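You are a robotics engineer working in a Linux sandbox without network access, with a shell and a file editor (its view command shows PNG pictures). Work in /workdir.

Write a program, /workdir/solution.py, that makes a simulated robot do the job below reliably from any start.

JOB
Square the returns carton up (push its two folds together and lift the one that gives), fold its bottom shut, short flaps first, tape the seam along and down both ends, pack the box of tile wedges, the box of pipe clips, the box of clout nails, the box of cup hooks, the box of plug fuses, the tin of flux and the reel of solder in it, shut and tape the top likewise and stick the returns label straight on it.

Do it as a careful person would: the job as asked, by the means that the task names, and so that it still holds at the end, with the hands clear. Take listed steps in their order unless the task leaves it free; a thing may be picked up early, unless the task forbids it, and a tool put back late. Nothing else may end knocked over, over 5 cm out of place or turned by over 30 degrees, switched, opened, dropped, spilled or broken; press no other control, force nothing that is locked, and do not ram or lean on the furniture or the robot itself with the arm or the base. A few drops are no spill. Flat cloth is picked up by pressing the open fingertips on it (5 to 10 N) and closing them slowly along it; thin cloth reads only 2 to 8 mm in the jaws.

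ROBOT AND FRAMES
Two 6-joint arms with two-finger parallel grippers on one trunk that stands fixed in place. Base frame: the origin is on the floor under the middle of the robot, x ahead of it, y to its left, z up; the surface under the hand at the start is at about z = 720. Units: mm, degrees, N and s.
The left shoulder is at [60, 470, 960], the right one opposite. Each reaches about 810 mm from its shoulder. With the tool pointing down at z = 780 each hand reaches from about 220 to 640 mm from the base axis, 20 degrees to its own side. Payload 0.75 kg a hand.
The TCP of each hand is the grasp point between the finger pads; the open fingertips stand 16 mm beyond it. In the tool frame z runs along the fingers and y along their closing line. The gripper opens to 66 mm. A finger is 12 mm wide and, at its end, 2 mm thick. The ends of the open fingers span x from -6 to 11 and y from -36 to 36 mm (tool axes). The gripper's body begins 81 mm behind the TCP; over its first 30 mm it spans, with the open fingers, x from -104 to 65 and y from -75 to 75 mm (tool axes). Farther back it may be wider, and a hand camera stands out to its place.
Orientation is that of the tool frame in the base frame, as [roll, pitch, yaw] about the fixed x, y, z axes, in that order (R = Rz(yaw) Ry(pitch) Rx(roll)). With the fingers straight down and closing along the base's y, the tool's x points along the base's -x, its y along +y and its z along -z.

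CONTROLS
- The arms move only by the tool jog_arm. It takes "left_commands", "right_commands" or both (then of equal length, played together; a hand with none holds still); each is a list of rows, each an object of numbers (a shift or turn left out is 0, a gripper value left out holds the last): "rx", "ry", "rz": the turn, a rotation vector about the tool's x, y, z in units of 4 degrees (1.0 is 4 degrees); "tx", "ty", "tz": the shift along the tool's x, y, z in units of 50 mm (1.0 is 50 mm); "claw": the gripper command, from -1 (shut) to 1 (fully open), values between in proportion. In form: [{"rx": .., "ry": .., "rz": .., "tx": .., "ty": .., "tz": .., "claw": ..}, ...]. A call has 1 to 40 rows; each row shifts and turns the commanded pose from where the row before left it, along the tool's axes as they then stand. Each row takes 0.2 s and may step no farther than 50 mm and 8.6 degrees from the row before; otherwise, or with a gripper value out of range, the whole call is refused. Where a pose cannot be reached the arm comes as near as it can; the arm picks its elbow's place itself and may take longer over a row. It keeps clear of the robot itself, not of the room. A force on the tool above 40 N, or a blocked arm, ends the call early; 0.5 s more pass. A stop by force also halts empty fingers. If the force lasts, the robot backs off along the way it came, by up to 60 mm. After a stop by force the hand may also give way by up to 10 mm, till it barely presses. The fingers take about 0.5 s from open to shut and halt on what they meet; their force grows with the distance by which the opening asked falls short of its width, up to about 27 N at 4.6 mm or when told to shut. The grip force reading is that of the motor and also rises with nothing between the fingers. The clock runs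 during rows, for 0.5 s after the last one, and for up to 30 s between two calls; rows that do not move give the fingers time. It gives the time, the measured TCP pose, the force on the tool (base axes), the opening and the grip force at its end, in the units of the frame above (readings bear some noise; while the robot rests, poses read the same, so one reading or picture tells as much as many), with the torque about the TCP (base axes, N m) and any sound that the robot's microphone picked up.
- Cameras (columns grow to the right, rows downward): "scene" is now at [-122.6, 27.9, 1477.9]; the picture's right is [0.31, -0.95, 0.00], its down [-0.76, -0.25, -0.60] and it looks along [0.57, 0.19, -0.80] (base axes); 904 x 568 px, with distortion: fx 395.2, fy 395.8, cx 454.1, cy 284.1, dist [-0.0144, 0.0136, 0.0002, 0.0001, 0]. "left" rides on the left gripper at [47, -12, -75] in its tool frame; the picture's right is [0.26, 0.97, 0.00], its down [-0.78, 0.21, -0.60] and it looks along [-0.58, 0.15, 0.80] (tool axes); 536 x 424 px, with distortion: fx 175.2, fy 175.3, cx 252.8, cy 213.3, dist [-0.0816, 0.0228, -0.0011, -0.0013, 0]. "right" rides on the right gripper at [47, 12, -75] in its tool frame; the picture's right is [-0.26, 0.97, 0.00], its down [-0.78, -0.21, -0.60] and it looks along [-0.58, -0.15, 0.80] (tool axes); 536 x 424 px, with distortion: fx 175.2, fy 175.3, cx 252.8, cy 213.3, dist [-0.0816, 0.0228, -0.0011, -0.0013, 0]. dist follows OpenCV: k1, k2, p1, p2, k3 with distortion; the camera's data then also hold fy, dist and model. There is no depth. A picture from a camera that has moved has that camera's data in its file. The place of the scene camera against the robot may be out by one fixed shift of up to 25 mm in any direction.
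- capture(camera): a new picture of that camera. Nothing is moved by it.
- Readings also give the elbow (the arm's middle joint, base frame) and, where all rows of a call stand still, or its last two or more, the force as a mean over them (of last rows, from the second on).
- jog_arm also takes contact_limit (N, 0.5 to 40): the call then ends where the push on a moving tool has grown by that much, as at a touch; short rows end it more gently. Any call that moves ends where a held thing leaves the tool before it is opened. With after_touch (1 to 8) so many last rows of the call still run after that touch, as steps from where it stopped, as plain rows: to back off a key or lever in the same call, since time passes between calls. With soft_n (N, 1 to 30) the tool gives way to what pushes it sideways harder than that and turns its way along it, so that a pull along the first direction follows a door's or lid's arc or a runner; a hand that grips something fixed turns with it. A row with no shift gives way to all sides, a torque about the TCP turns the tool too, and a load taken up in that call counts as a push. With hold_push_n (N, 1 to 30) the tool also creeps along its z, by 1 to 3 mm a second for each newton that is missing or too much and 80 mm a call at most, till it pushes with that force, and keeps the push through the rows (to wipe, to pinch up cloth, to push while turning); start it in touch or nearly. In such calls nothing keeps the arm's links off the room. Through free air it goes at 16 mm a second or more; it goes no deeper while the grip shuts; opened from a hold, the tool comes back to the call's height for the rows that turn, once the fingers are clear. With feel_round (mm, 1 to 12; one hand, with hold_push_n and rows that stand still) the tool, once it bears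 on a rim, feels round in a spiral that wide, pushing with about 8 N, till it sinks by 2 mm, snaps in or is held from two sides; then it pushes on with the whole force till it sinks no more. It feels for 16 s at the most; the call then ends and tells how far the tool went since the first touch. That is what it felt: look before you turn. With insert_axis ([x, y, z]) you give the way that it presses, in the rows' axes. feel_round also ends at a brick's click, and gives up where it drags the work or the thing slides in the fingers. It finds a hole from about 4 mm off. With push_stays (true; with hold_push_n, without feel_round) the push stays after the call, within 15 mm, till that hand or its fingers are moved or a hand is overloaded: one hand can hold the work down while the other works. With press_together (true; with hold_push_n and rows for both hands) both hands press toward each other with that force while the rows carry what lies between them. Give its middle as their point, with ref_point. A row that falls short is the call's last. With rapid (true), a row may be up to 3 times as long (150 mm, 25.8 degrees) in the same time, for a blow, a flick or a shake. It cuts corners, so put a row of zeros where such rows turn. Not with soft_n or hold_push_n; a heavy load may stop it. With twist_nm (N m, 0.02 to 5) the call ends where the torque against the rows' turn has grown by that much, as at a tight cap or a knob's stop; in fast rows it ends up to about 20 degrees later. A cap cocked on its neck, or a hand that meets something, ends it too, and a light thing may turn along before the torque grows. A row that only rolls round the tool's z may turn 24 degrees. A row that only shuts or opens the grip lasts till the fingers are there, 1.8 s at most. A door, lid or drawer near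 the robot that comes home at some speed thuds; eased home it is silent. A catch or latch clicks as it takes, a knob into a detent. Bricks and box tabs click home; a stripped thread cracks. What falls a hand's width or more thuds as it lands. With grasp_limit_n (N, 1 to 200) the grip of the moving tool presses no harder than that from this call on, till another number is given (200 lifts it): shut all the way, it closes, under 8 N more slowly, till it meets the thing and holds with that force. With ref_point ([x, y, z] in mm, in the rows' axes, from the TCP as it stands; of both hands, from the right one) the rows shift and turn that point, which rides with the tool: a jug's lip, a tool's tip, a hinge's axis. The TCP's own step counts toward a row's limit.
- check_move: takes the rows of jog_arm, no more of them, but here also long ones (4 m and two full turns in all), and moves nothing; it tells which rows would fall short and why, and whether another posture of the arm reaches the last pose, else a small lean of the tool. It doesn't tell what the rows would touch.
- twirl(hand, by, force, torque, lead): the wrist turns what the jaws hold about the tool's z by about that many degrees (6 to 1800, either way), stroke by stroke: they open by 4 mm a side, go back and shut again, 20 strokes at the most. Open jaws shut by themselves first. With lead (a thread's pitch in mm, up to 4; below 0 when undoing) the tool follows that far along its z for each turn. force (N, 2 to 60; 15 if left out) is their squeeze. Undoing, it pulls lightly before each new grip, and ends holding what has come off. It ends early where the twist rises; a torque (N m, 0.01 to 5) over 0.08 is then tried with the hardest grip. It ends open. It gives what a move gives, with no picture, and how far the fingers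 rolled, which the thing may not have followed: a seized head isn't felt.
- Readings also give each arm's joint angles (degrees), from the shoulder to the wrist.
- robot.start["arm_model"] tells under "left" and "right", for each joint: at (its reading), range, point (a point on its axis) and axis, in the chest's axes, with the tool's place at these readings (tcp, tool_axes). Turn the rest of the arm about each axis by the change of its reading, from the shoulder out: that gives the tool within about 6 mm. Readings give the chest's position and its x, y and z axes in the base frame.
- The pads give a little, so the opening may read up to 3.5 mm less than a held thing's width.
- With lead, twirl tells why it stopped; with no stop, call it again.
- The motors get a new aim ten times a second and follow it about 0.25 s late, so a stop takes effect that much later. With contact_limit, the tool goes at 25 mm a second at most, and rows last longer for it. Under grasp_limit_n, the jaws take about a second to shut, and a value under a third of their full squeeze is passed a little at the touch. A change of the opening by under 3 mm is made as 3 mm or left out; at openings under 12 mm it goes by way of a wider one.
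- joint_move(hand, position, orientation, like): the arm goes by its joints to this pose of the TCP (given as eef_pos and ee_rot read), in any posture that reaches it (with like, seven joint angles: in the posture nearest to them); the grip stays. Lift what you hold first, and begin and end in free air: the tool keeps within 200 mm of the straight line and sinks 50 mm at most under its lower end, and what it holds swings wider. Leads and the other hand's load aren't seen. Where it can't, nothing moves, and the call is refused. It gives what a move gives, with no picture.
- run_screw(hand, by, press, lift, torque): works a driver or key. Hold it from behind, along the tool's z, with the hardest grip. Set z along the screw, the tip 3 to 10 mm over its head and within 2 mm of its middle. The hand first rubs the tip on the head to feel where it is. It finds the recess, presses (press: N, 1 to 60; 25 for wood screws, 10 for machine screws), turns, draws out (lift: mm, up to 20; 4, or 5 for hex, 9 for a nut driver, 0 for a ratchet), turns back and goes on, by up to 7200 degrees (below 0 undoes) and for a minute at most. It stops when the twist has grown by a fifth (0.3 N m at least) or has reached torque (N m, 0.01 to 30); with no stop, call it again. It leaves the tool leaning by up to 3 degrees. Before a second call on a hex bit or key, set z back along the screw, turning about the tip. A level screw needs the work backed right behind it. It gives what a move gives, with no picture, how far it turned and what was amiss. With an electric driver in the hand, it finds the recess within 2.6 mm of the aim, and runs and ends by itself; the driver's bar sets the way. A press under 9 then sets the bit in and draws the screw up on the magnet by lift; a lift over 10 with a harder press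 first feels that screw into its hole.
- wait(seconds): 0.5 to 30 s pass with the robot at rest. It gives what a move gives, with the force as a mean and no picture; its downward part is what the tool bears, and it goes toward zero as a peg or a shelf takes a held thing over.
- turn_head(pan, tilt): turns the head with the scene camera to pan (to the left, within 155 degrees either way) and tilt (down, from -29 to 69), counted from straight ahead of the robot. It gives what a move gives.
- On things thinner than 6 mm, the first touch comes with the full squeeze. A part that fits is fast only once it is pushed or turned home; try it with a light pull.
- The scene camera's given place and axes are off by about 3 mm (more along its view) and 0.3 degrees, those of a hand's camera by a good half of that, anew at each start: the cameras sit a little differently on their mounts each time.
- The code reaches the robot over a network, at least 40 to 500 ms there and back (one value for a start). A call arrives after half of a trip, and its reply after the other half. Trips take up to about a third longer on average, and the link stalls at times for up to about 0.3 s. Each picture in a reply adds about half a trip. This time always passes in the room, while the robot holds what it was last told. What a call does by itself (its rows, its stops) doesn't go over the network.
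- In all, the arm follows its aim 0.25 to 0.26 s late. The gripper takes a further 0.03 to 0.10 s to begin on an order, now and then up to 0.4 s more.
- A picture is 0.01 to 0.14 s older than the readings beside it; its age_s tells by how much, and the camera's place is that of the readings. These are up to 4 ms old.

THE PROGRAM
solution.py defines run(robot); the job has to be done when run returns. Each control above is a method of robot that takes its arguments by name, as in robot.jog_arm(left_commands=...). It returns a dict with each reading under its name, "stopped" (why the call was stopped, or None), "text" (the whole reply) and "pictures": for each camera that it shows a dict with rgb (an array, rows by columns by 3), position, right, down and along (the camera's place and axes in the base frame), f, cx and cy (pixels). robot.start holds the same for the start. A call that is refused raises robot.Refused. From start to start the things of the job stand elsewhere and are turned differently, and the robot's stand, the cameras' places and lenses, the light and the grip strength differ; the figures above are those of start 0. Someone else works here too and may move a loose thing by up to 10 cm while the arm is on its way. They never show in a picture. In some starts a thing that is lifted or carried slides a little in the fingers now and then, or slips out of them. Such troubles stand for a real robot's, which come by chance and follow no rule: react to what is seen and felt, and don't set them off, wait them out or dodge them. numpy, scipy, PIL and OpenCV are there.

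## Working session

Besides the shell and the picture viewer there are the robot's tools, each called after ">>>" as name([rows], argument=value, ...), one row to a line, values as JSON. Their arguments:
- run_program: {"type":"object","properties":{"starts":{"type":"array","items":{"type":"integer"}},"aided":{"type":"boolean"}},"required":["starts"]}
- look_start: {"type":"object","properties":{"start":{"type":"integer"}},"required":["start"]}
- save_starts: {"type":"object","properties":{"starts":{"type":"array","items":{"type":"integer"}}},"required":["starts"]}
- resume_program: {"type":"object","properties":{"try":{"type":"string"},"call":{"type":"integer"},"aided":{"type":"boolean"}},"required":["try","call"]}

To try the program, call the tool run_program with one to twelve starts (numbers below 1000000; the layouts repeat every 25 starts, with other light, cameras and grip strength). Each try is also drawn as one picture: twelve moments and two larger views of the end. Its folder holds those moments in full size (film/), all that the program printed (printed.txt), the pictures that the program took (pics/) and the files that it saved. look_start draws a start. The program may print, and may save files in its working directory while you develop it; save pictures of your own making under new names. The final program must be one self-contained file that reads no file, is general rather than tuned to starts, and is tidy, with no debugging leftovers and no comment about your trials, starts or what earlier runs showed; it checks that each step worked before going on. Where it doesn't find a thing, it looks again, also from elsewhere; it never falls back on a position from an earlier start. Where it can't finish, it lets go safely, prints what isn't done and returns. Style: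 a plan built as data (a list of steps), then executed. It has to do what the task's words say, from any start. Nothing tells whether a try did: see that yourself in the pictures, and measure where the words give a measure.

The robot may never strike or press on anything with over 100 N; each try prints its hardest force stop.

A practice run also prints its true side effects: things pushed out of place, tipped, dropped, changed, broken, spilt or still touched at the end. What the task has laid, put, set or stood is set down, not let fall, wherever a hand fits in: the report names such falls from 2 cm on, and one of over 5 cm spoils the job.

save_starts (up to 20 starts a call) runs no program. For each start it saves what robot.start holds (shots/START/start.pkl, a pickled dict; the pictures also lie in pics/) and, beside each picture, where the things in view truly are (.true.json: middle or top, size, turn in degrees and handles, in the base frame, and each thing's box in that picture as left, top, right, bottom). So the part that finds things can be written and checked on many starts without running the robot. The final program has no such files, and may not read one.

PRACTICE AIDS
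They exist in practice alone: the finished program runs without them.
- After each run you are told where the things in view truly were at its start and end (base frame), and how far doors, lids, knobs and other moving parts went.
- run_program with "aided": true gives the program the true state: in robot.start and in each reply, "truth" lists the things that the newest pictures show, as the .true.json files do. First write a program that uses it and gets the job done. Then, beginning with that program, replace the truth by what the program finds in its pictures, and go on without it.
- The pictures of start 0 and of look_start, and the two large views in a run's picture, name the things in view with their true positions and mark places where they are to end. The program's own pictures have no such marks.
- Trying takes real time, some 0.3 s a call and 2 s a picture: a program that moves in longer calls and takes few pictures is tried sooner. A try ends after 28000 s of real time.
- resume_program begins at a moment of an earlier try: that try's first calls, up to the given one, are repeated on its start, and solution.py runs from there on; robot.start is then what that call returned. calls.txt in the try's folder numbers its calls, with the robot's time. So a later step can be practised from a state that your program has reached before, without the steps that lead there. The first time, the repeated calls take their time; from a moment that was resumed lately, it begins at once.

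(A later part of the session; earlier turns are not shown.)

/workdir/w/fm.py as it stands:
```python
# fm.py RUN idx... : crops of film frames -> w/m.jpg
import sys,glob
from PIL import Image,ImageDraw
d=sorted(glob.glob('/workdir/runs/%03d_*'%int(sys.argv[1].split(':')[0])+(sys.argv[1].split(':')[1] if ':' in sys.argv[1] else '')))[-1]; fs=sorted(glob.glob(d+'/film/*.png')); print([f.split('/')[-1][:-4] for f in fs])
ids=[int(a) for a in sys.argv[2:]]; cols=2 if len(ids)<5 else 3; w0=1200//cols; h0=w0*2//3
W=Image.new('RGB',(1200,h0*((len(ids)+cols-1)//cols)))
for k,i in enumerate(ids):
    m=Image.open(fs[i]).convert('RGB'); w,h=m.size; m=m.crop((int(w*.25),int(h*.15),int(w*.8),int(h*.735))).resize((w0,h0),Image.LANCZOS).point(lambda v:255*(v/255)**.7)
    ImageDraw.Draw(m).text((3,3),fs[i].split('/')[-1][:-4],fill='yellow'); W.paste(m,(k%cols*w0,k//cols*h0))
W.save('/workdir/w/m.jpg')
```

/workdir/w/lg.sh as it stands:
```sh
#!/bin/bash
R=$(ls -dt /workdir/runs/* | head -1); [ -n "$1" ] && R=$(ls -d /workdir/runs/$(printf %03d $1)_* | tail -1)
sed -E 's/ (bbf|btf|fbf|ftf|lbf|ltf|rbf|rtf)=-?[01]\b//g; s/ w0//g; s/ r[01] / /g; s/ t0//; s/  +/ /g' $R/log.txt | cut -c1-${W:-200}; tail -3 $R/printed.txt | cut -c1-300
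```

```bash
cd /workdir; cat src/d_space.py src/e_carton.py; cat src/z_plan.py src/dev.py
```

```text
# ---------------------------------------------------------------- keeping clear

Block = namedtuple('Block', 'pose half')


def block(pose, low, high):
    """The box between two corners that are given in a pose's axes."""
    low, high = vec(*low), vec(*high)
    return Block(Pose(pose @ ((low + high) / 2), pose.R), np.abs(high - low) / 2)


def balls_on(low, high, radius=5, gap=13):
    """Balls (x, y, z, radius) that line the faces of a box."""
    ticks = [np.linspace(a + radius, b - radius, max(2, math.ceil((b - a - 2 * radius) / gap) + 1))
             for a, b in zip(low, high)]
    return np.array([[*p, radius] for p in itertools.product(*ticks) if any(c in (t[0], t[-1]) for c, t in zip(p, ticks))])


def finger_balls():
    balls = []
    for z in (14.5, 10, 4, -3, -11, -20, -30, -42, -55, -68):
        back = min(TIP - z, 61)
        inner, outer, wide = 0.087 * back, 2 + 0.41 * back, np.interp(back, (0, 61), (8.5, 30))
        radius = min((outer - inner) / 2, 6)
        across = np.linspace(radius - wide, wide - radius, math.ceil(2 * (wide - radius) / (4 + radius)) + 1)
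        balls += [[x + 2.5, y, z, radius] for x in across for y in {round(inner + radius, 1), round(outer - radius, 1)}]
    return np.array(balls)


FINGER = finger_balls()
PALM = np.vstack([balls_on((-30, -75, -104), (25, 75, -79), 7, 16), balls_on((-104, -25, -140), (-30, 25, -92), 8, 18),
                  balls_on((30, -28, -98), (65, 28, -72), 7, 16), [[0, 0, z, 36] for z in (-130, -160, -200)]])
TOP, SLAB = block(WORLD, (100, -1000, 0), (1200, 1000, TABLE)), block(WORLD, (-300, -700, 770), (175, 700, 830))
FURNITURE = [TOP, SLAB]


LIMB_RADII = vec(36, 36, 36, 36, 36, 38, 45, 52, 40, 30, 30, 30)
Balls = namedtuple('Balls', 'centres radii')


def arm_balls(side, tool, q, opening, load):
    """Balls that cover an arm, or a stack of them: first the fingers and what they hold, then the hand and links."""
    finger = FINGER + (0, opening / 2, 0, 0)
    hand = np.vstack([finger, finger * (1, -1, 1, 1), load.balls, PALM])
    yaw, lean = np.radians(-SIGN[side] * q[..., 0]), np.radians(q[..., 1] + UPPER_BEND)
    upper = UPPER * np.array([np.cos(yaw) * np.sin(lean), np.sin(yaw) * np.sin(lean), np.cos(lean)]).T[..., None, :]
    elbow, wrist, f = SHOULDER[side] + upper, tool.ahead(-HAND).p[..., None, :], np.linspace(0, 1, 8)[:, None]
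    centres = [tool.p[..., None, :] + hand[:, :3] @ tool.R.swapaxes(-1, -2), wrist + f * (elbow - wrist),
               elbow - f[1:5] * upper]
    return Balls(np.concatenate(centres, -2).astype(np.float32), np.append(hand[:, 3], LIMB_RADII).astype(np.float32))


def gap_to_blocks(balls, blocks):
    gap = np.full(balls.centres.shape[:-2], 100.0)
    points = balls.centres.reshape(-1, 3)
    low, high = points.min(0) - 80, points.max(0) + 80
    for pose, half in blocks:
        extent = np.abs(pose.R) @ half
        if np.all(pose.p + extent > low) and np.all(pose.p - extent < high):
            beyond = np.abs(np.float32(pose.R.T) @ points.T - np.float32(pose.p @ pose.R)[:, None]) - np.float32(half)[:, None]
            apart = np.sqrt((np.maximum(beyond, 0) ** 2).sum(0)) + np.minimum(beyond.max(0), 0)
            gap = np.minimum(gap, (apart.reshape(balls.centres.shape[:-1]) - balls.radii).min(-1))
    return gap


def joined(*rooms):
    return Balls(*map(np.concatenate, zip(*rooms)))


def coarse(balls):
    """An arm's balls with only every third one of the hand."""
    some = np.r_[0:len(balls.radii) - 15:3, -15:0]
    return Balls(balls.centres[..., some, :], balls.radii[some])


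def gap_between(balls, others):
    centres, radii = coarse(balls)
    apart = (distance.cdist(centres.reshape(-1, 3), others.centres) - others.radii).min(1)
    return (apart.reshape(centres.shape[:-1]) - radii).min(-1)


def other(side):
    return SIDES[1 - SIDES.index(side)]


def route(side, start, goal, room):
    """Joint angles to pass on a way from start to goal. room(q) tells the arm's clearance."""
    ends = min(room(start), 25) - 1, min(room(goal), 25) - 1

    def length(a, b):
        return norm((a - b) * (6, 5, 4, 2, 2, 1))

    def clear(a, b):
        fractions = np.linspace(0, 1, 2 + int(length(a, b) / 14))
        path = (a + f * (b - a) for f in sorted(fractions, key=lambda v: (v * 7.3) % 1))
        return all(room(q) >= min(25, ends[0] + length(q, start) / 8, ends[1] + length(q, goal) / 8) for q in path)

    if clear(start, goal):
        return [goal]
    random = np.random.default_rng(0)
    f = random.uniform(-0.1, 1.1, (900, 1)) + random.normal(0, 0.2, (900, 6))
    vias = start + f * (goal - start) + random.normal((0, -12, -8, 0, 0, 0), (20, 18, 18, 15, 25, 10), (900, 6))
    vias = sorted((q for q in vias if margin(q) > 6 and q[2] > 25), key=lambda q: length(start, q) + length(q, goal))
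    out, back = [], []
    for via in vias:
        if room(via) < 30 or links(side, via).tool.p[0] < 120:
            continue
        reached, leads_on = clear(start, via), clear(via, goal)
        if reached and leads_on:
            return [via, goal]
        for pair in [(via, b) for b in back[:6]] * reached + [(a, via) for a in out[:6]] * leads_on:
            if clear(*pair):
                return [*pair, goal]
        out += [via] * reached
        back += [via] * leads_on
    raise OutOfReach(f'the {side} hand finds no free way')


def strain(q):
    """How near joint angles come to their limits, to a straight elbow and to a straight wrist."""
    spare, elbow = margin(q), np.nan_to_num(q[..., 2]) - UPPER_BEND
    cost = np.maximum(0, 1 - spare / 12) + 2 * np.maximum(0, 1 - elbow / 40) ** 2
    cost += 0.5 * np.maximum(0, 1 - np.abs(np.nan_to_num(q[..., 4])) / 15)
    return np.where((spare < 2.5) | (elbow < 14), np.inf, cost)


Station = namedtuple('Station', 'poses opening push avoid touch cost', defaults=(NO_PUSH, (), (), 0.0))
Path = namedtuple('Path', 'side knots picks cost room')


def picked(stations, picks):
    return [s._replace(poses=Pose(s.poses.p[picks], s.poses.R[picks]), cost=0.0) for s in stations]


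class Pilot(Rig):
    """The robot, with a sense of the room that its arms need."""

    def balls(self, side, q=None, opening=None, load=None):
        arm = self.arms[side]
        q = arm.aim if q is None else q
        return arm_balls(side, arm.true_pose(q), q, arm.opening if opening is None else opening, load or arm.load)

    def swept(self, side, knots=(Knot(None),), load=None):
        """The room that an arm takes as it stands, or at all of some knots."""
        return joined(*(coarse(self.balls(side, knot.q, knot.opening, load)) for knot in knots))

    def room_at(self, side, station, picks, q, load, partner):
        balls = arm_balls(side, Pose(station.poses.p[picks], station.poses.R[picks]), q, station.opening, load)
        body = Balls(balls.centres[:, -len(PALM) - len(LIMB_RADII):], balls.radii[-len(PALM) - len(LIMB_RADII):])
        gaps = [gap_to_blocks(balls, [*station.avoid, SLAB]), gap_to_blocks(body, [*station.touch, TOP])]
        return np.min(gaps if partner is None else [*gaps, gap_between(balls, partner) - 15], 0)

    def costs(self, side, stations, want, turn, stay, load, partners):
        """Dynamic programming over the stations' poses and both wrist postures."""
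        arm, total, before, trail = self.arms[side], None, None, []
        for station, partner in zip(stations, partners):
            count = len(station.poses.p)
            q, axes = arm.options(station.poses).reshape(-1, 6), np.tile(station.poses.R.reshape(-1, 9), (2, 1))
            own = (strain(q).reshape(2, -1) + station.cost).ravel()
            live = np.flatnonzero(own < np.inf)
            if total is None:
                apart = np.abs(q[live] - arm.aim)
                reach, came = 0.02 * apart.sum(1) + np.where(stay & (apart.max(1) > 40), np.inf, 0), live
            else:
                was, was_q, was_axes = before
                barred = distance.cdist(q[live], was_q, 'chebyshev') > 40
                if turn is None:
                    barred |= live[:, None] % count != was % count
                else:
                    barred |= axes[live] @ was_axes.T < 1 + 2 * cos_sin(turn)[0]
                step = np.where(barred, np.inf, total + 0.04 * distance.cdist(q[live], was_q))
                reach, came = step.min(1), step.argmin(1)
            keep = reach < np.inf
            if not keep.any():
                raise OutOfReach(f'the {side} hand cannot reach {station.poses.p[0].round()}')
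            live, reach, came = live[keep], reach[keep], came[keep]
            picks, back = np.unique(live % count, return_inverse=True)
            room = self.room_at(side, station, picks, q[picks], load, partner)[back]
            keep = room > 0
            if not keep.any():
                raise OutOfReach(f'the {side} hand finds no room at {station.poses.p[0].round()}')
            live, room = live[keep], room[keep]
            total = reach[keep] + own[live] + 4 * np.maximum(0, 1 - room / want) ** 2
            before = live, q[live], axes[live]
            trail.append((live % count, q[live], came[keep], room))
        return total, trail

    def plan(self, side, stations, want=12, turn=None, stay=False, load=None, beside=None):
        """The best path that takes one pose from each station.

        The whole arm keeps clear of a station's blocks to avoid, and all but the fingers and their load of those to
        touch, if it can by want mm. From station to station the tool turns by turn degrees at most; without turn it
        takes the same pick at all of them. With stay the path begins near the present joint angles. The other arm
        takes the room that beside lists, station by station (None for none), or else stands as it does."""
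        partners = beside or [self.swept(other(side))]
        partners = partners + partners[-1:] * len(stations)
        total, trail = self.costs(side, stations, want, turn, stay, load or self.arms[side].load, partners)
        at, knots, picks, room = total.argmin(), [], [], math.inf
        for station, (pick, q, came, gap) in zip(stations[::-1], trail[::-1]):
            knots.insert(0, Knot(q[at], station.opening, station.push))
            picks.insert(0, pick[at])
            room, at = min(room, gap[at]), came[at]
        return Path(side, knots, picks, total.min() / len(stations), room)

    def rate(self, side, stations, want=12, beside=None):
        """For each pick, the cost of the path that takes it at all stations; infinite where there is none."""
        rates = np.full(len(stations[0].poses.p), np.inf)
        try:
            total, trail = self.costs(side, stations, want, None, False, NO_LOAD, [beside] * len(stations))
        except OutOfReach:
            return rates
        np.minimum.at(rates, trail[-1][0], total / len(stations))
        return rates

    def plan_both(self, left, right, **how):
        """Paths that both hands pass side by side, station by station."""
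        stations = {'left': left, 'right': right}
        for side in SIDES:
            first = self.plan(side, stations[side], beside=[None], **how)
            taken = [self.swept(side, [knot]) for knot in first.knots]
            try:
                second = self.plan(other(side), stations[other(side)], beside=taken, **how)
            except OutOfReach:
                if side == SIDES[-1]:
                    raise
                continue
            return sorted((first, second), key=lambda path: path.side)

    def travel(self, side, goal, blocks):
        """Takes an arm through free air to the given joint angles."""
        arm, partner = self.arms[side], self.swept(other(side))
        if np.abs(goal - arm.aim).max() < 0.1:
            return

        def room(q):
            balls = self.balls(side, q)
            if arm.load.up is not None and (arm.true_pose(q).R @ arm.load.up)[2] < -0.25:
                return -1
            return min(gap_to_blocks(balls, [*blocks, *FURNITURE]), gap_between(balls, partner) - 15)

        step, turn = (25, 4) if arm.load.weight else (40, 7)
        self.follow(step, turn, **{side: [Knot(q) for q in route(side, arm.aim, goal, room)]})
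        arm.trail = [goal]
        arm.learn()

    def approach(self, path, blocks):
        """Brings a hand to the beginning of its path."""
        side, (q, opening, _) = path.side, path.knots[0]
        self.travel(side, q, blocks)
        if opening != self.arms[side].opening:
            self.grip(**{side: opening})

    def tread(self, paths, first, end, step, turn=6):
        """Takes hands along a part of their paths, side by side."""
        self.follow(step, turn, **{path.side: path.knots[first:end] for path in paths})

    def retreat(self, *paths):
        """Takes hands back along their paths without pushing."""
        self.follow(14, **{path.side: slack(path.knots[::-1]) for path in paths})


# ---------------------------------------------------------------- the carton

HALF_LENGTH, HALF_WIDTH, BOARD, FLAP = 122.0, 87.0, 4.0, 86.0
BOTTOM_UP, UPRIGHT = 189.0, 105.0
NEAR, FAR, LEFT, RIGHT = 0, 180, -90, 90
SHORT, LONG = (NEAR, FAR), (LEFT, RIGHT)
HALF_TUBE = 137.0


class Tube:
    """The carton lying open-ended on a long wall. Its pose lies under that wall's middle, with x away from the robot.

    The short walls rise by an angle from the right: 0 is flat and 90 square."""

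    def __init__(self, pose, angle):
        self.pose, self.angle = pose, angle

    def hull(self):
        c, s = cos_sin(self.angle)
        return block(self.pose, (-HALF_TUBE, -122 - 170 * max(c, 0), 0), (HALF_TUBE, 122 - 170 * min(c, 0), 10 + 168 * s))


class Carton:
    """The standing carton. Its pose lies on the table under its middle, with x along the seam and toward the robot.

    An upper flap is named by the heading of its wall in those axes. Its fold is 0 upright and 90 shut."""

    def __init__(self, pose, top):
        self.pose, self.top = pose, top
        self.folds = dict.fromkeys(SHORT + LONG, 0.0)

    def hinge(self, flap):
        """Axes in the middle of a flap's crease: x outward, z up."""
        out, height = (HALF_LENGTH, self.top - 6) if flap in SHORT else (HALF_WIDTH, self.top - 2)
        return self.pose @ Pose(rot_z(flap) @ vec(out, 0, height), rot_z(flap))

    def flap(self, flap, fold):
        """Axes of a folded flap: x out of its outer face, z from the crease to its edge."""
        return self.hinge(flap) @ turned(rot_y(-fold))

    def flap_block(self, flap, fold=None):
        half = HALF_WIDTH - 4 if flap in SHORT else HALF_LENGTH - 1
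        return block(self.flap(flap, self.folds[flap] if fold is None else fold), (-2, -half, 0), (2, half, FLAP))

    def walls(self):
        return [block(self.hinge(flap), (-2, -half, -self.top), (2, half, 0))
                for flaps, half in ((SHORT, HALF_WIDTH), (LONG, HALF_LENGTH)) for flap in flaps]

    def blocks(self, but=()):
        return self.walls() + [self.flap_block(flap) for flap in self.folds if flap not in but]

    def body(self, above=0):
        return block(self.pose, (-HALF_LENGTH - 2, -HALF_WIDTH - 2, 0), (HALF_LENGTH + 2, HALF_WIDTH + 2, self.top + above))

    def hull(self):
        return self.body(max(FLAP * max(cos_sin(fold)[0], 0) for fold in self.folds.values()))


# ---------------------------------------------------------------- the plan

Step = namedtuple('Step', 'words act check tries', defaults=(3,))
PLAN = [
    Step('find the things', survey, check_survey),
    Step('clear the working room', clear_table, check_cleared),
    Step('lay the flat carton where it can open', lay_out, check_laid_out, 4),
    Step('square the carton up', square, check_square, 4),
    Step('stand it bottom up', stand, partial(check_site, number=0)),
    Step('fold the bottom shut', fold_bottom, check_flaps),
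    Step('tape the bottom', tape, check_tape, 4),
    Step('turn the carton over', turn_over, partial(check_site, number=1)),
    *(Step(f'pack the {row[0]}', partial(pack, number=i), partial(check_packed, number=i), 5) for i, row in enumerate(WARES)),
    Step('slide the carton clear of the robot', keep_site, partial(check_site, number=2)),
    Step('fold the top shut', fold_top, check_flaps),
    Step('tape the top', tape, check_tape, 4),
    Step('stick the label on', stick_label, check_label),
    Step('press the label down', press_label, check_label_straight, 2),
    Step('leave the tape gun in its place', settle_gun, check_gun),
]


def back_out(bench, side):
    """Takes a hand out of touch: the gun straight up, anything else back the way it came."""
    arm = bench.arms[side]
    if arm.held and arm.width < arm.held.width - 8:
        arm.load, arm.held = NO_LOAD, None
    if not arm.held and arm.load is not LABEL_LOAD and arm.opening == SHUT and arm.width > 1.5:
        bench.grip(**{side: min(arm.width + 16, OPEN)})
    trail = arm.trail[:1 + np.argmin([np.abs(q - arm.aim).sum() for q in arm.trail or [arm.aim]])]
    if arm.load is GUN_LOAD:
        bench.move(10, right=arm.goal.shifted(max(0, 1000 - arm.goal.p[2], 40) * Z))
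    elif trail:
        bench.follow(14, **{side: [Knot(q) for q in trail[::-1]]})


def recover(bench):
    """Gets both hands free and empty after something has gone wrong."""
    for _ in range(3):
        with suppress(Trouble, bench.robot.Refused):
            for side in SIDES[::-1]:
                back_out(bench, side)
            for side in SIDES[::-1]:
                if bench.arms[side].held:
                    bench.rest(other(side))
                    put_back(bench, side)
            return bench.rest()


def carry_out(bench, step):
    """Does a step and checks it, again if need be. Tells whether it worked."""
    for _ in range(step.tries):
        try:
            step.act(bench)
            step.check(bench)
            return True
        except (Trouble, bench.robot.Refused) as trouble:
            print(f'{step.words}: {trouble}')
            recover(bench)
    return False


def give_up(bench):
    """Lets go of whatever a hand still has, low over the table, and takes the hands clear."""
    recover(bench)


def run(robot):
    bench = Bench(robot)
    for number, step in enumerate(PLAN):
        if not carry_out(bench, step):
            give_up(bench)
            print('Not done:', '; '.join(later.words for later in PLAN[number:]))
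            return
    print('The job is done.')

# ======== DEV ONLY
import pickle,base64,time,traceback,io,sys
I_=lambda v:','.join('%d'%round(x) for x in v)
P_=lambda P:I_([*P.p[:2],yaw_of(P)])
def getcal(s): return [s.left.zero,s.left.base,s.left.mount,s.right.zero,s.right.base,s.right.mount,s.head_shift,s.head_mount]
class PK(pickle.Pickler):
    def persistent_id(s,o):
        if isinstance(o,type) and globals().get(o.__name__) is o and o.__module__==Pose.__module__: return o.__name__
        if isinstance(o,Thing): return 'thing:'+o.name
        if isinstance(o,Load):
            for n in('NO_LOAD','GUN_LOAD','LABEL_LOAD'):
                if o is globals()[n]: return n
class UPK(pickle.Unpickler):
    def persistent_load(s,n): return type('F',(),{'__new__':lambda *a:None}) if n=='Fit' else s.things[n[6:]] if n.startswith('thing:') else globals()[n]
class Dev(Bench):
    def __init__(s,robot):
        s.n=0; s.snd=[]; s.log=open('log.txt','w'); s.T={}; s.last=robot.start; s.tag=''; s.first=0
        if not RESUME: Bench.__init__(s,robot); return
        class R: start=None
        u=UPK(io.BytesIO(base64.b64decode(RESUME))); last=pickle.load(io.BytesIO(base64.b64decode(RESUME0))); R.start=last; Bench.__init__(s,R); s.robot=robot
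        u.things={t.name:t for t in(s.gun,s.label,*s.wares)}; st=u.load()
        for h in SIDES: s.arms[h].__dict__.update(st['arms'][h].__dict__)
        for n,d in st['things'].items(): u.things[n].__dict__.update(d)
        s.__dict__.update(st['own']); s.last=last
    def keep(s,i):
        s.first=i; skip=('robot','log','arms','left','right','wares','gun','label','last','lastfit')
        st=dict(arms=s.arms,things={t.name:{k:v for k,v in t.__dict__.items() if k in('pose','slot','last')} for t in(s.gun,s.label,*s.wares)},own={k:v for k,v in s.__dict__.items() if k not in skip})
        f=io.BytesIO(); PK(f).dump(st); pickle.dump((s.n,f.getvalue(),pickle.dumps(s.plain())),open(f'state{i:02d}.pk','wb'))
    def plain(s): return {k:v for k,v in s.last.items() if k not in('pictures','truth','arm_model')}
    def say(s,*a): print(*a,file=s.log,flush=True)
    def call(s,control,**k):
        s.n+=1
        try: r=Bench.call(s,control,**k)
        except s.robot.Refused as e: s.say('   REFUSED',control,str(e)[:200]); raise
        if 'left_eef_pos' in r: s.last=r
        s.snd+=['SHORT '+v[:6]+v[-32:] for k_,v in r.items() if 'out of reach' in k_]
        if r.get('heard'): s.snd.append('heard:'+r['heard'][:60])
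        if control=='capture':
            for t in r.get('truth') or []: s.T[t['name']]=dict(t,seen=s.n)
            c=k['camera']; pickle.dump(dict(cal=getcal(s),pic=r['pictures'][c],truth=r.get('truth'),read=s.plain(),whites=dict(s.whites)),open(f'c{s.n:03d}_{c}.pkl','wb'))
            o=[]
            for n,t in s.T.items():
                if t['seen']!=s.n or c!='scene': continue
                if n=='returns carton': o.append(f"C {I_(t['centre'])} y{t['yaw']:.0f} t{t['tilt']}")
                elif 'now' in t: o.append(''.join(w[0] for w in n.split()[2:])+f"={t['now']:.0f}")
            s.say(f'   [{s.n}{c[0]}]',*sorted(o))
        return r
    def show(s,hs):
        snd,s.snd=s.snd,[]; f=sys._getframe(2)
        while f.f_code.co_name in('play','follow','tread','move','approach','reach_for','retreat','grip'): f=f.f_back
        s.say(s.n,s.tag or f.f_code.co_name,*[f"{h[0].upper()} {I_(a.pose.p)} e {I_(a.pose.p-a.goal.p)} r{a.pose.angle_to(a.goal):.0f}{' Q'+I_(a.q-a.aim) if np.abs(a.q-a.aim).max()>8 else ''} F {I_(a.force)} w{a.width:.0f}" for h in hs for a in [s.arms[h]]],*snd); s.tag=''
    def play(s,rows,tries=3):
        try: Bench.play(s,rows,tries)
        except Trouble as e: s.say('   TROUBLE',str(e)[:150]); s.show(list(rows)); raise
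        s.show(list(rows))
    def grip(s,**k): Bench.grip(s,**k); s.tag='grip'; s.show(list(k))
    def true(s,th):
        t=s.T.get('red tape gun' if th is s.gun else th.name)
        if not t or not th.pose: return ''
        P=on_table(*t['handles'][0][:2],t['yaw']) if th is s.gun else on_table(*t['centre'][:2],t['yaw']+90*(th is s.label))
        return 'err '+I_([*(th.pose.p-P.p)[:2],wrap(yaw_of(th.pose)-yaw_of(P),1 if getattr(th,'round',0) else 180)])
    def sight(s,*a,**k): s.lastfit=Bench.sight(s,*a,**k); return s.lastfit
    def check_from_hand(s,th,side):
        was=th.pose
        try: Bench.check_from_hand(s,th,side)
        finally: s.say('   hand sees',th.name,'q%.2f'%s.lastfit.quality,P_(was),'->',P_(s.lastfit.pose),s.true(th))
    def find(s,th,views):
        ok=Bench.find(s,th,views); s.say('   find',th.name,len(views),ok and P_(th.pose)+' q%.2f'%s.lastfit.quality,s.true(th)); return ok
    def sight_carton(s,*a,**k): f=Bench.sight_carton(s,*a,**k); s.say('   carton',P_(s.carton.pose),'->',P_(f.pose),I_(f.shape),'q%.2f'%f.quality); return f
def _wrap(name,tell):
    f=globals()[name]
    def g(*a,**k): r=f(*a,**k); tell(r,*a); return r
    globals()[name]=g
B=[]
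_wrap('tape_cover',lambda r,*a:B[0].say('   cover %.2f'%r))
_wrap('stuck_label',lambda r,*a:B[0].say('   label',I_([*B[0].carton.pose.local(r.pose.p)[:2],wrap(yaw_of(r.pose)-yaw_of(B[0].carton.pose),180)]),'q%.2f'%r.quality))
_wrap('calibrate',lambda r,*a:B[0].say('   calibrated',r))
def run(robot):
    b=Dev(robot); B[:]=[b]; globals()['print']=lambda *a,**k:(__import__('builtins').print(*a,**k),k or b.say('!!',*a))
    try:
        for i,step in list(enumerate(PLAN))[b.first:LAST+1]:
            b.keep(i); b.say(f"== {i} {step.words} n={b.n} t={b.last.get('t',0):.0f} cpu={time.process_time():.0f}")
            if ONCE: step=step._replace(tries=ONCE)
            if not carry_out(b,step): print('FAILED at',i); give_up(b); return
        b.keep(i+1); b.say(f"== end n={b.n} t={b.last.get('t',0):.0f} cpu={time.process_time():.0f}"); print('done')
    except Exception: b.say(traceback.format_exc()[-900:]); print('CRASH',traceback.format_exc()[-200:])
_wrap('feel_table',lambda r,b,p:b.say('   felt',p.side,np.round(b.arms[p.side].base,1)))
def resync(b):
    for a in b.arms.values(): a.read(b.robot.start); a.restart(); a.opening=a.width if a.width>3 else 0
    b.rest()
```

```bash
cd /workdir; python3 w/fm.py 76; ls runs/076*/; w/lg.sh 76 | grep -v 'travel\|feel_t\|back_out\|grip [LR]' | tail -50; cat old/e27.py
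```

```text
['00_453s', '01_506s', '02_540s', '03_604s', '04_681s', '05_757s', '06_803s', '07_896s', '08_902s', '09_969s', '10_1021s', '11_1082s']
c302_scene.pkl
c316_scene.pkl
c322_scene.pkl
calls.txt
film
film.png
log.txt
pics
printed.txt
solution.py
state16.pk
== 16 fold the top shut n=301 t=909 cpu=1
 [302s] C 381,66,772 y-19 t90
 carton 406,-52,154 -> 352,-16,161 q0.87
305 slide L 301,127,1051 e -176,59,251 r78 Q17,-39,7,-40,34,-27 F -4,4,-2 w66 R 345,-176,797 e -1,2,-1 F 1,1,0 w66
 TROUBLE an arm fell short at row 8 (row 8: joint 5 at its end (1 is at the shoulder); short by 36.0 mm and 6.0 degrees)
!! fold the top shut: an arm fell short at row 8 (row 8: joint 5 at its end (1 is at the shoulder); short by 36.0 mm and 6.0 degrees)
 TROUBLE an arm fell short at row 1 (row 1: joint 5 at its end (1 is at the shoulder); short by 22.0 mm and 6.0 degrees)
 TROUBLE an arm fell short at row 1 (row 1: joint 5 at its end (1 is at the shoulder); short by 20.0 mm and 6.0 degrees)
 TROUBLE an arm fell short at row 1 (row 1: joint 5 at its end (1 is at the shoulder); short by 16.0 mm and 6.0 degrees)
 [316s] C 382,74,772 y-18 t90 ftf=-4
 carton 412,-55,152 -> 355,-7,162 q0.88
319 slide L 479,67,800 e 2,0,-1 F -7,3,1 w66 R 344,-177,797 e -2,2,0 F 1,1,1 w66
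 [322s] C 450,21,772 y-28 t90 bw=91
 carton 412,-55,152 -> 411,-55,152 q0.88
327 fold_short_flaps L 340,-15,820 e -2,3,-6 F 1,-2,5 R 456,-125,833 e -4,2,-4 F 2,3,5
328 fold_short_flaps L 339,-13,819 e -3,5,-7 F -3,7,5
329 fold_short_flaps L 328,-11,800 e -3,2,-3 F 7,-7,0 R 459,-122,836 e -3,0,2 F 3,3,3
331 fold_top L 251,29,880 e 0,-1,0 F 2,-6,-2
333 fold_long_flaps L 442,-15,834 e 2,11,-6 F -6,11,26
334 fold_long_flaps R 453,-155,939 e -3,0,-3 F 2,2,-2
 TROUBLE stopped in row 24 (right hand): the force on the tool passed its limit at 47 N (the readings are from after the stop); the commanded pose is now the m
336 fold_long_flaps R 389,-91,893 e 0,0,0 F -2,-2,4
!! fold the top shut: stopped in row 24 (right hand): the force on the tool passed its limit at 47 N (the readings are from after the stop); the commanded pose is now the measured one
 TROUBLE an arm fell short at row 15 (row 15: the arm would meet the other arm; short by 4.0 mm and 3.0 degrees)
 TROUBLE an arm fell short at row 4 (row 4: the arm would meet the other arm; short by 6.0 mm and 3.0 degrees)
 TROUBLE an arm fell short at row 25 (row 25: the arm would meet the other arm; short by 6.0 mm and 0.0 degrees)
!! FAILED at 16
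fold the top shut: an arm fell short at row 8 (row 8: joint 5 at its end (1 is at the shoulder); short by 36.0 mm and 6.0 degrees)
fold the top shut: stopped in row 24 (right hand): the force on the tool passed its limit at 47 N (the readings are from after the stop); the commanded pose is now the measured one
FAILED at 16
def standing(b,which='bottom'):
    cs=[];ys=[]
    for n,d in(('front',87),('back',87),('left',122),('right',122)):
        t=b.T.get(f'returns carton {n} {which} flap')
        if t and t['seen']==b.n:
            a=vec(*t['axis']); inward=np.cross(a,Z); cs.append(vec(*t['pivot'])+inward*d); ys.append(heading(a)+(90 if d>100 else 0))
    if not cs: return None
    c=np.mean(cs,0); y=ys[0]+np.mean(wrap(np.array(ys)-ys[0],180))
    return Pose(vec(c[0],c[1],TABLE),rot_z(wrap(y-b.seam,180)+b.seam))
def update(b,C):
    b.see(); C.pose=standing(b,'bottom' if C.top>150 else 'top') or C.pose; b.say('      C',I_(C.pose.p),'%.1f'%heading(C.pose.R[:,0]))
def family(*ranges):
    return np.array(list(itertools.product(*ranges)),float)
def pushes(C,flap,folds,r,F,leans,sides,rolls=(0,180)):
    H=C.hinge(flap); avoid=C.blocks(but=[flap]); tags=family(leans,sides,rolls)
    R=np.array([H.R@rot_x(sd)@rot_y(lean)@DOWN@rot_z(roll) for lean,sd,roll in tags]); cost=np.abs(tags[:,1])/100
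    st=[Station(tips_at(C.flap(flap,0)@(g,0,r),R),SHUT,NO_PUSH,avoid+[C.flap_block(flap,0)],(),cost) for g in(40,20)]
    return st+[Station(tips_at(C.flap(flap,a)@(4,0,r),R),SHUT,-F(a)*C.flap(flap,a).R[:,0],avoid,[C.flap_block(flap,a)],cost) for a in folds],tags
def free(knots): return [Knot(k.q,k.opening) for k in knots]
ROLLER=vec(235.3,-33.5,0)
def hold(beta): return tips_at((60,0,-22),rot_y(-beta)@DOWN)
HOLD=hold(36)
GUN=np.array([[u,0,0,17] for u in range(-50,80,20)]+[[133+29*cos_sin(a)[0],25+29*cos_sin(a)[1],0,25] for a in range(0,360,30)]+[[u,-15,w,12] for u in(190,205) for w in(-17,0,17)]+[[235,-33,w,12] for w in(-17,0,17)],float)
GUNLOAD=Load(np.column_stack([HOLD.local(GUN[:,:3]),GUN[:,3]]),4.5,HOLD.local((130,10,0)),HOLD.local(ROLLER),HOLD.R.T@Z)
def gun_R(e,roll=0,yaw=0):
    c,s=cos_sin(e); u=-(X*c+Z*s); v=-X*s+Z*c
    return rot_z(yaw)@rot_x(roll)@np.column_stack([u,v,np.cross(u,v)])
def roller_at(C,x,z,es,F=(0,0),dev=(0,),like=None,y=0):
    tags=family(es,dev,dev); R=np.array([gun_R(*t) for t in tags])
    cost=(np.abs(tags[:,1])+np.abs(tags[:,2]))/6+(np.abs(tags[:,0]-like)/20 if like else 0)
    return Station(C.pose@Pose(vec(x,y,z)-R@ROLLER,R)@HOLD,SHUT,C.pose.R@vec(F[0],0,F[1]),(),[C.hull()],cost),tags
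def straddle(C,x,F=14):
    tags=family((30,40,50,60),(0,-10,-20,-30),(0,180)); R=np.array([C.pose.R@rot_z(az)@rot_y(lean)@DOWN@rot_z(roll) for lean,az,roll in tags])
    return [Station(tips_at(C.pose@(x,0,C.top+h),R),OPEN,-f*Z,(),C.walls(),np.abs(tags[:,1])/60) for h,f in((75,0),(44,2),(20,F),(3,F))]
def aside(C,x,y,F=14):
    tags=family((30,45,60),(-30,-60,-90,-120),(0,180)); R=np.array([C.pose.R@rot_z(az)@rot_y(lean)@DOWN@rot_z(roll) for lean,az,roll in tags])
    return [Station(tips_at(C.pose@(x,y,C.top+h),R),SHUT,-f*Z,(),C.walls(),np.abs(tags[:,0]-50)/40+np.abs(tags[:,1]+90)/60) for h,f in((40,0),(8,0),(3,F))]
def gunsay(b,C):
    t=next((t for n,t in b.T.items() if 'gun' in n),None); G=b.right.pose@HOLD.inverse()
    if t and t['seen']==b.n: b.say('      gun h err',I_(C.pose.R.T@(vec(*t['handles'][0])-G.p)),'roller',I_(C.pose.local(G@ROLLER)))
def tape_path(C):
    T=C.top; D=(-8,-4,0,4,8); up=range(80,96,5); dn=range(20,36,5); st=[]
    st+=[roller_at(C,-136-g,T-62,up,(F,0),like=88) for g,F in((25,0),(8,0),(0,6))]
    st+=[roller_at(C,-136,T-h,up,(6,0),like=85) for h in(45,30,15,5)]
    st+=[roller_at(C,-124-12*cos_sin(a)[0],T+12*cos_sin(a)[1],range(70,91,5),(3*cos_sin(a)[0],-3*cos_sin(a)[1]),like=80) for a in(0,30,60,90)]
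    st+=[roller_at(C,x,T+12,range(20,86,4),(0,-7),D) for x in range(-114,115,12)]
    st+=[roller_at(C,124+12*cos_sin(a)[1],T+12*cos_sin(a)[0],dn,(-3*cos_sin(a)[1],-3*cos_sin(a)[0]),like=25) for a in(0,30,60,90)]
    st+=[roller_at(C,136,T-h,dn,(-5,0),like=25) for h in(10,25,40,55,70)]
    return [s for s,t in st],[t for s,t in st]
AWAY=vec(-90,-30,100,0,60,0)
def goods(b,but=''):
    return [Block(Pose(vec(*t['centre']),rot_z(t['yaw'])),vec(*t['size'])/2) for n,t in b.T.items() if (' of ' in n) and n!=but and 'goal' not in n]
def flip_stations(C,D,side,way,F=12,zc=105,obst=()):
    s=1 if (C.pose.R[1,1]>0)==(side=='left') else -1
    tags=family(range(-40,41,10),(0,180)); Rl=np.array([rot_x(s*p)@frame(-s*Y,y=X)@rot_z(roll) for p,roll in tags])
    A=C.pose.shifted(zc*Z); E=Pose(D.p+(C.top-zc)*Z,D.R); H=215
    def st(B,gap,f):
        hull=block(B,(-124,-89,-zc),(124,89,C.top-zc))
        return Station(B@tips_at((0,s*(89+gap),0),Rl),OPEN,-s*f*B.R[:,1],list(obst)+FURNITURE[:1],[hull],np.abs(tags[:,0])/60)
    out=[st(A,35,0),st(A,10,0),st(A,0,F),st(A.shifted(40*Z),0,F),st(A.shifted(80*Z),0,F)]
    for a in range(0,181,15):
        B=A.toward(E,a/180); out.append(st(Pose(vec(B.p[0],B.p[1],TABLE+H),B.R@rot_y(way*a)),0,F))
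    E=Pose(E.p,E.R@rot_y(180))
    return out+[st(E.shifted(h*Z),0,F) for h in(90,50,15,-2)]+[st(E,10,0),st(E,35,0)],tags
def fold(b,C,flaps,A,r,F,leans,sides,hold=30):
    P=b.plan_both(*[pushes(C,f,A,r,F,leans,sides,(0,90,180,270))[0] for f in flaps],turn=15); b.say([(round(p.cost,1),round(p.room)) for p in P.values()])
    for s in SIDES: b.approach(P[s],[C.hull()]+goods(b))
    b.follow(6,**{s:P[s].knots[1:] for s in SIDES})
    for _ in range(hold//30): b.call('wait',seconds=30)
    update(b,C)
    b.follow(12,**{s:free(P[s].knots[::-1]) for s in SIDES}); update(b,C)
UPRIGHT=frame(-Z,x=X); LEANS=range(-10,46,5)
def ware(b,n):
    t=b.T[n]; return Pose(vec(*t['centre'][:2],t['centre'][2]-t['size'][2]/2),rot_z(t['yaw'])),vec(*t['size']),not n.startswith('box')
def pick_st(b,n,blocks):
    W,S,rnd=ware(b,n); tags=family(LEANS,range(0,360,15) if rnd else (0,180)); h=max(S[2]-20,9)
    R=np.array([W.R@rot_z(y)@rot_y(l)@UPRIGHT for l,y in tags])
    return [Station(tips_at(W@(0,0,h+u),R),min(S[1]+16,66),NO_PUSH,blocks+goods(b,n),(),np.abs(tags[:,0])/100) for u in(90,45,20,0)],tags
def place_st(b,n,C,path,y,z,only=None):
    W,S,rnd=ware(b,n); tags=family(LEANS if only is None else [only],range(-24,25,4),range(-20,21,10) if rnd else (-4,0,4)); h=max(S[2]-20,9)
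    R=np.array([C.pose.R@rot_z(yw)@rot_x(t)@rot_y(l)@UPRIGHT for l,t,yw in tags]); t=np.radians(np.abs(tags[:,1])); up=(h*np.cos(t)+S[1]/2*np.sin(t))[:,None]*Z
    return [Station(tips_at(C.pose@(x,y,z+u)+up,R),S[1]+6,NO_PUSH,C.blocks(),(),np.abs(tags[:,1])/60+np.abs(tags[:,2])/100) for i,(x,u) in enumerate(path)],tags
def only(st,i): return [s._replace(poses=Pose(s.poses.p[i:i+1],s.poses.R[i:i+1]),cost=0.0) for s in st]
def ware_load(S,tool,W):
    pts=np.array(list(itertools.product((-1,0,1),(-1,1),(0,1))))*(S/(2,2,1)-(10,10,20))+(0,0,10)
    return Load(np.column_stack([tool.local(W@pts),np.full(len(pts),12)]),1.5,TIP*Z,TIP*Z,None)
def pack(b,n,C,x0,x1,y,z):
    path=[(x0,205-z),(x0,150-z),(x0,100-z),(x0,30),(x0,5),(x1,4),(x1,0),(x1,28)]; best=None
    ps,pt=pick_st(b,n,C.blocks()); qs,qt=place_st(b,n,C,path,y,z)
    for side in SIDES:
        a=b.rate(side,ps).reshape(len(LEANS),-1); c=b.rate(side,qs).reshape(len(LEANS),-1); tot=a.min(1)+c.min(1); i=tot.argmin()
        if np.isfinite(tot[i]) and(best is None or tot[i]<best[0]): best=(tot[i],side,i*a.shape[1]+a[i].argmin(),i*c.shape[1]+c[i].argmin())
    if best is None: b.say('cannot pack',n); return False
    _,side,i,j=best; arm=b.arms[side]; blocks=[C.hull()]+goods(b); W,S,rnd=ware(b,n)
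    b.travel(other(side),PARK[other(side)],blocks)
    p=b.plan(side,only(ps,i)); q=b.plan(side,only(qs,j)); b.say(n,side,pt[i],qt[j],round(p.room),round(q.room))
    b.approach(p,blocks); b.follow(12,**{side:p.knots[1:]}); f0=b.call('wait',seconds=0.5) and arm.force; b.grip(**{side:SHUT})
    arm.load=ware_load(S,arm.goal,W); b.follow(12,**{side:[Knot(k.q) for k in p.knots[-2::-1]]})
    b.travel(side,q.knots[0].q,[C.hull()]+goods(b,n)); b.follow(10,**{side:[Knot(k.q) for k in q.knots[1:-1]]}); b.see(side,False); b.say('     ',I_(C.pose.local(b.T[n]['centre'])),b.T[n]['tilt'])
    arm.load=NO_LOAD; b.grip(**{side:S[1]+8}); b.follow(12,**{side:[Knot(k.q) for k in q.knots[-1:]+q.knots[2::-1]]})
    b.see(side,False); update(b,C); b.say('     ',*[(m.split()[-1],I_(C.pose.local(t['centre'])),t['tilt']) for m,t in b.T.items() if ' of ' in m and norm(C.pose.local(t['centre'])[:2])<130]); return True
def transfer(b,n,C,to,yaw):
    ps,pt=pick_st(b,n,C.blocks()); side='left'; arm=b.arms[side]; blocks=[C.hull()]+goods(b); W,S,rnd=ware(b,n)
    b.travel(other(side),PARK[other(side)],blocks)
    p=b.plan(side,ps); b.say(n,pt[p.picks[0]],round(p.room)); b.approach(p,blocks); b.follow(12,**{side:p.knots[1:]}); b.grip(**{side:SHUT})
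    arm.load=ware_load(S,arm.goal,W); G=W.inverse()@arm.goal; b.follow(12,**{side:[Knot(k.q) for k in p.knots[-2::-1]]})
    q=b.plan(side,[Station(stack([Pose(vec(*to,TABLE+u),rot_z(yaw+a))@G for a in(0,180)]),SHUT,NO_PUSH,goods(b,n)) for u in(70,30,0)])
    b.approach(q,[C.hull()]+goods(b,n)); b.follow(10,**{side:q.knots[1:]}); arm.load=NO_LOAD; b.grip(**{side:66}); b.follow(15,**{side:[Knot(k.q) for k in q.knots[-2::-1]]}); b.see(side,False); b.say(b.T[n])
PARK={s:min(postures(s,Pose(vec(300,400*SIGN[s],1000),DOWN)),key=lambda q:abs(q[3])) for s in SIDES}
def carry(b,C,D,F=14,lift=12):
    def sts(side):
        s=1 if (C.pose.R[1,1]>0)==(side=='left') else -1; tags=family(range(-50,51,10),(0,180)); Rl=np.array([rot_x(s*p)@frame(-s*Y,y=X)@rot_z(roll) for p,roll in tags])
        st=lambda B,gap,f,h=0:Station(B.shifted(h*Z)@tips_at((0,s*(89+gap),75),Rl),OPEN,-s*f*B.R[:,1],goods(b)+FURNITURE[:1],[block(B,(-124,-89,0),(124,89,190))],np.abs(tags[:,0])/60)
        return [st(C.pose,30,0),st(C.pose,10,0),st(C.pose,0,F),st(C.pose,0,F,lift),st(D,0,F,lift),st(D,0,F,-2),st(D,10,0),st(D,30,0)]
    P=b.plan_both(sts('left'),sts('right'))
    for s in SIDES: b.approach(P[s],[C.hull()]+goods(b))
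    b.follow(8,4,**{s:P[s].knots[1:] for s in SIDES}); C.pose=D; update(b,C)
def push2(C,flap,folds,r,F,leans,sides,at=0,down=0,later=(),rolls=(0,90,180,270)):
    H=C.hinge(flap); avoid=C.blocks(but=[flap]); tags=family(leans,sides,rolls)
    R=np.array([H.R@rot_x(sd)@rot_y(lean)@DOWN@rot_z(roll) for lean,sd,roll in tags]); cost=np.abs(tags[:,1])/100
    st=[Station(tips_at(C.flap(flap,0)@(g,at,r),R),SHUT,NO_PUSH,avoid+[C.flap_block(flap,0)],(),cost) for g in(40,20)]
    return st+[Station(tips_at(C.flap(flap,a)@(4,at,r),R),SHUT,-F(a)*(C.flap(flap,a).R@vec(1,0,down*(a<50))),avoid+list(later)*(a==folds[-1]),[C.flap_block(flap,a)],cost) for a in folds],tags
def experiment(b):
    b.seam=160
    C=Carton(Pose(vec(344,-29,TABLE),rot_z(160.5)),105); Fs=lambda a:np.interp(a,(0,15,90,135),(1,8,6,5)); Fl=lambda r:(lambda a:np.interp(a,(0,15,90),(1,9,9))*55/r)
    A=(0,15,30,45,60,75,90)
    l,lt=push2(C,0,A+(105,120,137),50,Fs,range(-20,41,10),range(-40,41,10))
    r,rt=push2(C,180,A+(95,96,97),50,lambda a:np.interp(a,(0,15,80,97),(1,8,6,3)),range(10,61,10),range(-40,41,10),at=-35,later=[C.flap_block(-90,a) for a in range(15,91,15)])
    P=b.plan_both(l,r,turn=15); b.say([(round(p.cost,1),round(p.room)) for p in P.values()],rt[P['right'].picks[-1]])
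    for s in SIDES: b.approach(P[s],[C.hull()])
    b.follow(6,**{s:P[s].knots[1:] for s in SIDES}); b.call('wait',seconds=25); update(b,C)
    b.follow(12,left=free(P['left'].knots[::-1])); update(b,C); C.folds.update({0:90,180:90})
    l,lt=push2(C,-90,A,70,Fl(70),range(0,61,10),range(-50,51,10),at=0,down=0.6,later=[C.flap_block(90,a) for a in range(15,91,15)])
    L=b.plan('left',l,turn=15); b.say(L.cost,L.room,lt[L.picks]); b.approach(L,[C.hull()])
    for i,j in((1,4),(4,6),(6,9)): b.follow(6,left=L.knots[i:j]); update(b,C)
    C.folds[-90]=90
    b.move(right=b.right.goal); b.move(10,right=b.right.goal.shifted(25*Z)); b.move(10,right=b.right.goal.shifted(45*Z+C.pose.R@vec(-10,15,0)))
    r,rt=push2(C,90,A,60,Fl(60),range(0,61,10),range(-50,51,10),at=0,down=0.3)
    R=b.plan('right',r,turn=15); b.say(R.cost,R.room,rt[R.picks]); b.approach(R,[C.hull()]); b.follow(6,right=R.knots[1:]); update(b,C)
    b.call('wait',seconds=25); b.follow(12,left=free(L.knots[::-1]),right=free(R.knots[::-1])); update(b,C)Traceback (most recent call last):
  File "/workdir/w/fm.py", line 10, in <module>
    W.save('/workdir/w/m.jpg')
    ~~~~~~^^^^^^^^^^^^^^^^^^^^
    save_handler(self, fp, filename)
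    ~~~~~~~~~~~~^^^^^^^^^^^^^^^^^^^^
    ImageFile._save(
    ~~~~~~~~~~~~~~~^
        im, fp, [ImageFile._Tile("jpeg", (0, 0) + im.size, 0, rawmode)], bufsize
        ^^^^^^^^^^^^^^^^^^^^^^^^^^^^^^^^^^^^^^^^^^^^^^^^^^^^^^^^^^^^^^^^^^^^^^^^
    )
    ^
    _encode_tile(im, fp, tile, bufsize, fh)
    ~~~~~~~~~~~~^^^^^^^^^^^^^^^^^^^^^^^^^^^
    encoder.setimage(im.im, extents)
    ~~~~~~~~~~~~~~~~^^^^^^^^^^^^^^^^
ValueError: cannot write empty image
```

```bash
cd /workdir; python3 w/fm.py 76 9 10 11; tail -30 runs/076*/calls.txt | cut -c1-200
```

```text
['00_453s', '01_506s', '02_540s', '03_604s', '04_681s', '05_757s', '06_803s', '07_896s', '08_902s', '09_969s', '10_1021s', '11_1082s']
319 959.0 s jog_arm
320 963.0 s jog_arm
321 968.6 s jog_arm
322 968.9 s capture
323 976.7 s jog_arm
324 978.0 s jog_arm
325 981.5 s jog_arm
326 982.8 s jog_arm
327 989.5 s jog_arm
328 991.8 s jog_arm
329 993.8 s jog_arm
330 1020.5 s wait
331 1025.1 s jog_arm
332 1029.8 s jog_arm
333 1036.6 s jog_arm
334 1040.3 s jog_arm
335 1042.9 s jog_arm
336 1048.3 s jog_arm
337 1054.0 s jog_arm
338 1057.8 s jog_arm
339 1058.7 s jog_arm
340 1060.3 s jog_arm
341 1061.2 s jog_arm
342 1067.0 s jog_arm
343 1067.9 s jog_arm
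344 1072.3 s jog_arm
345 1076.6 s jog_arm
346 1077.6 s joint_move
347 1080.8 s jog_arm
348 1081.7 s joint_move
```

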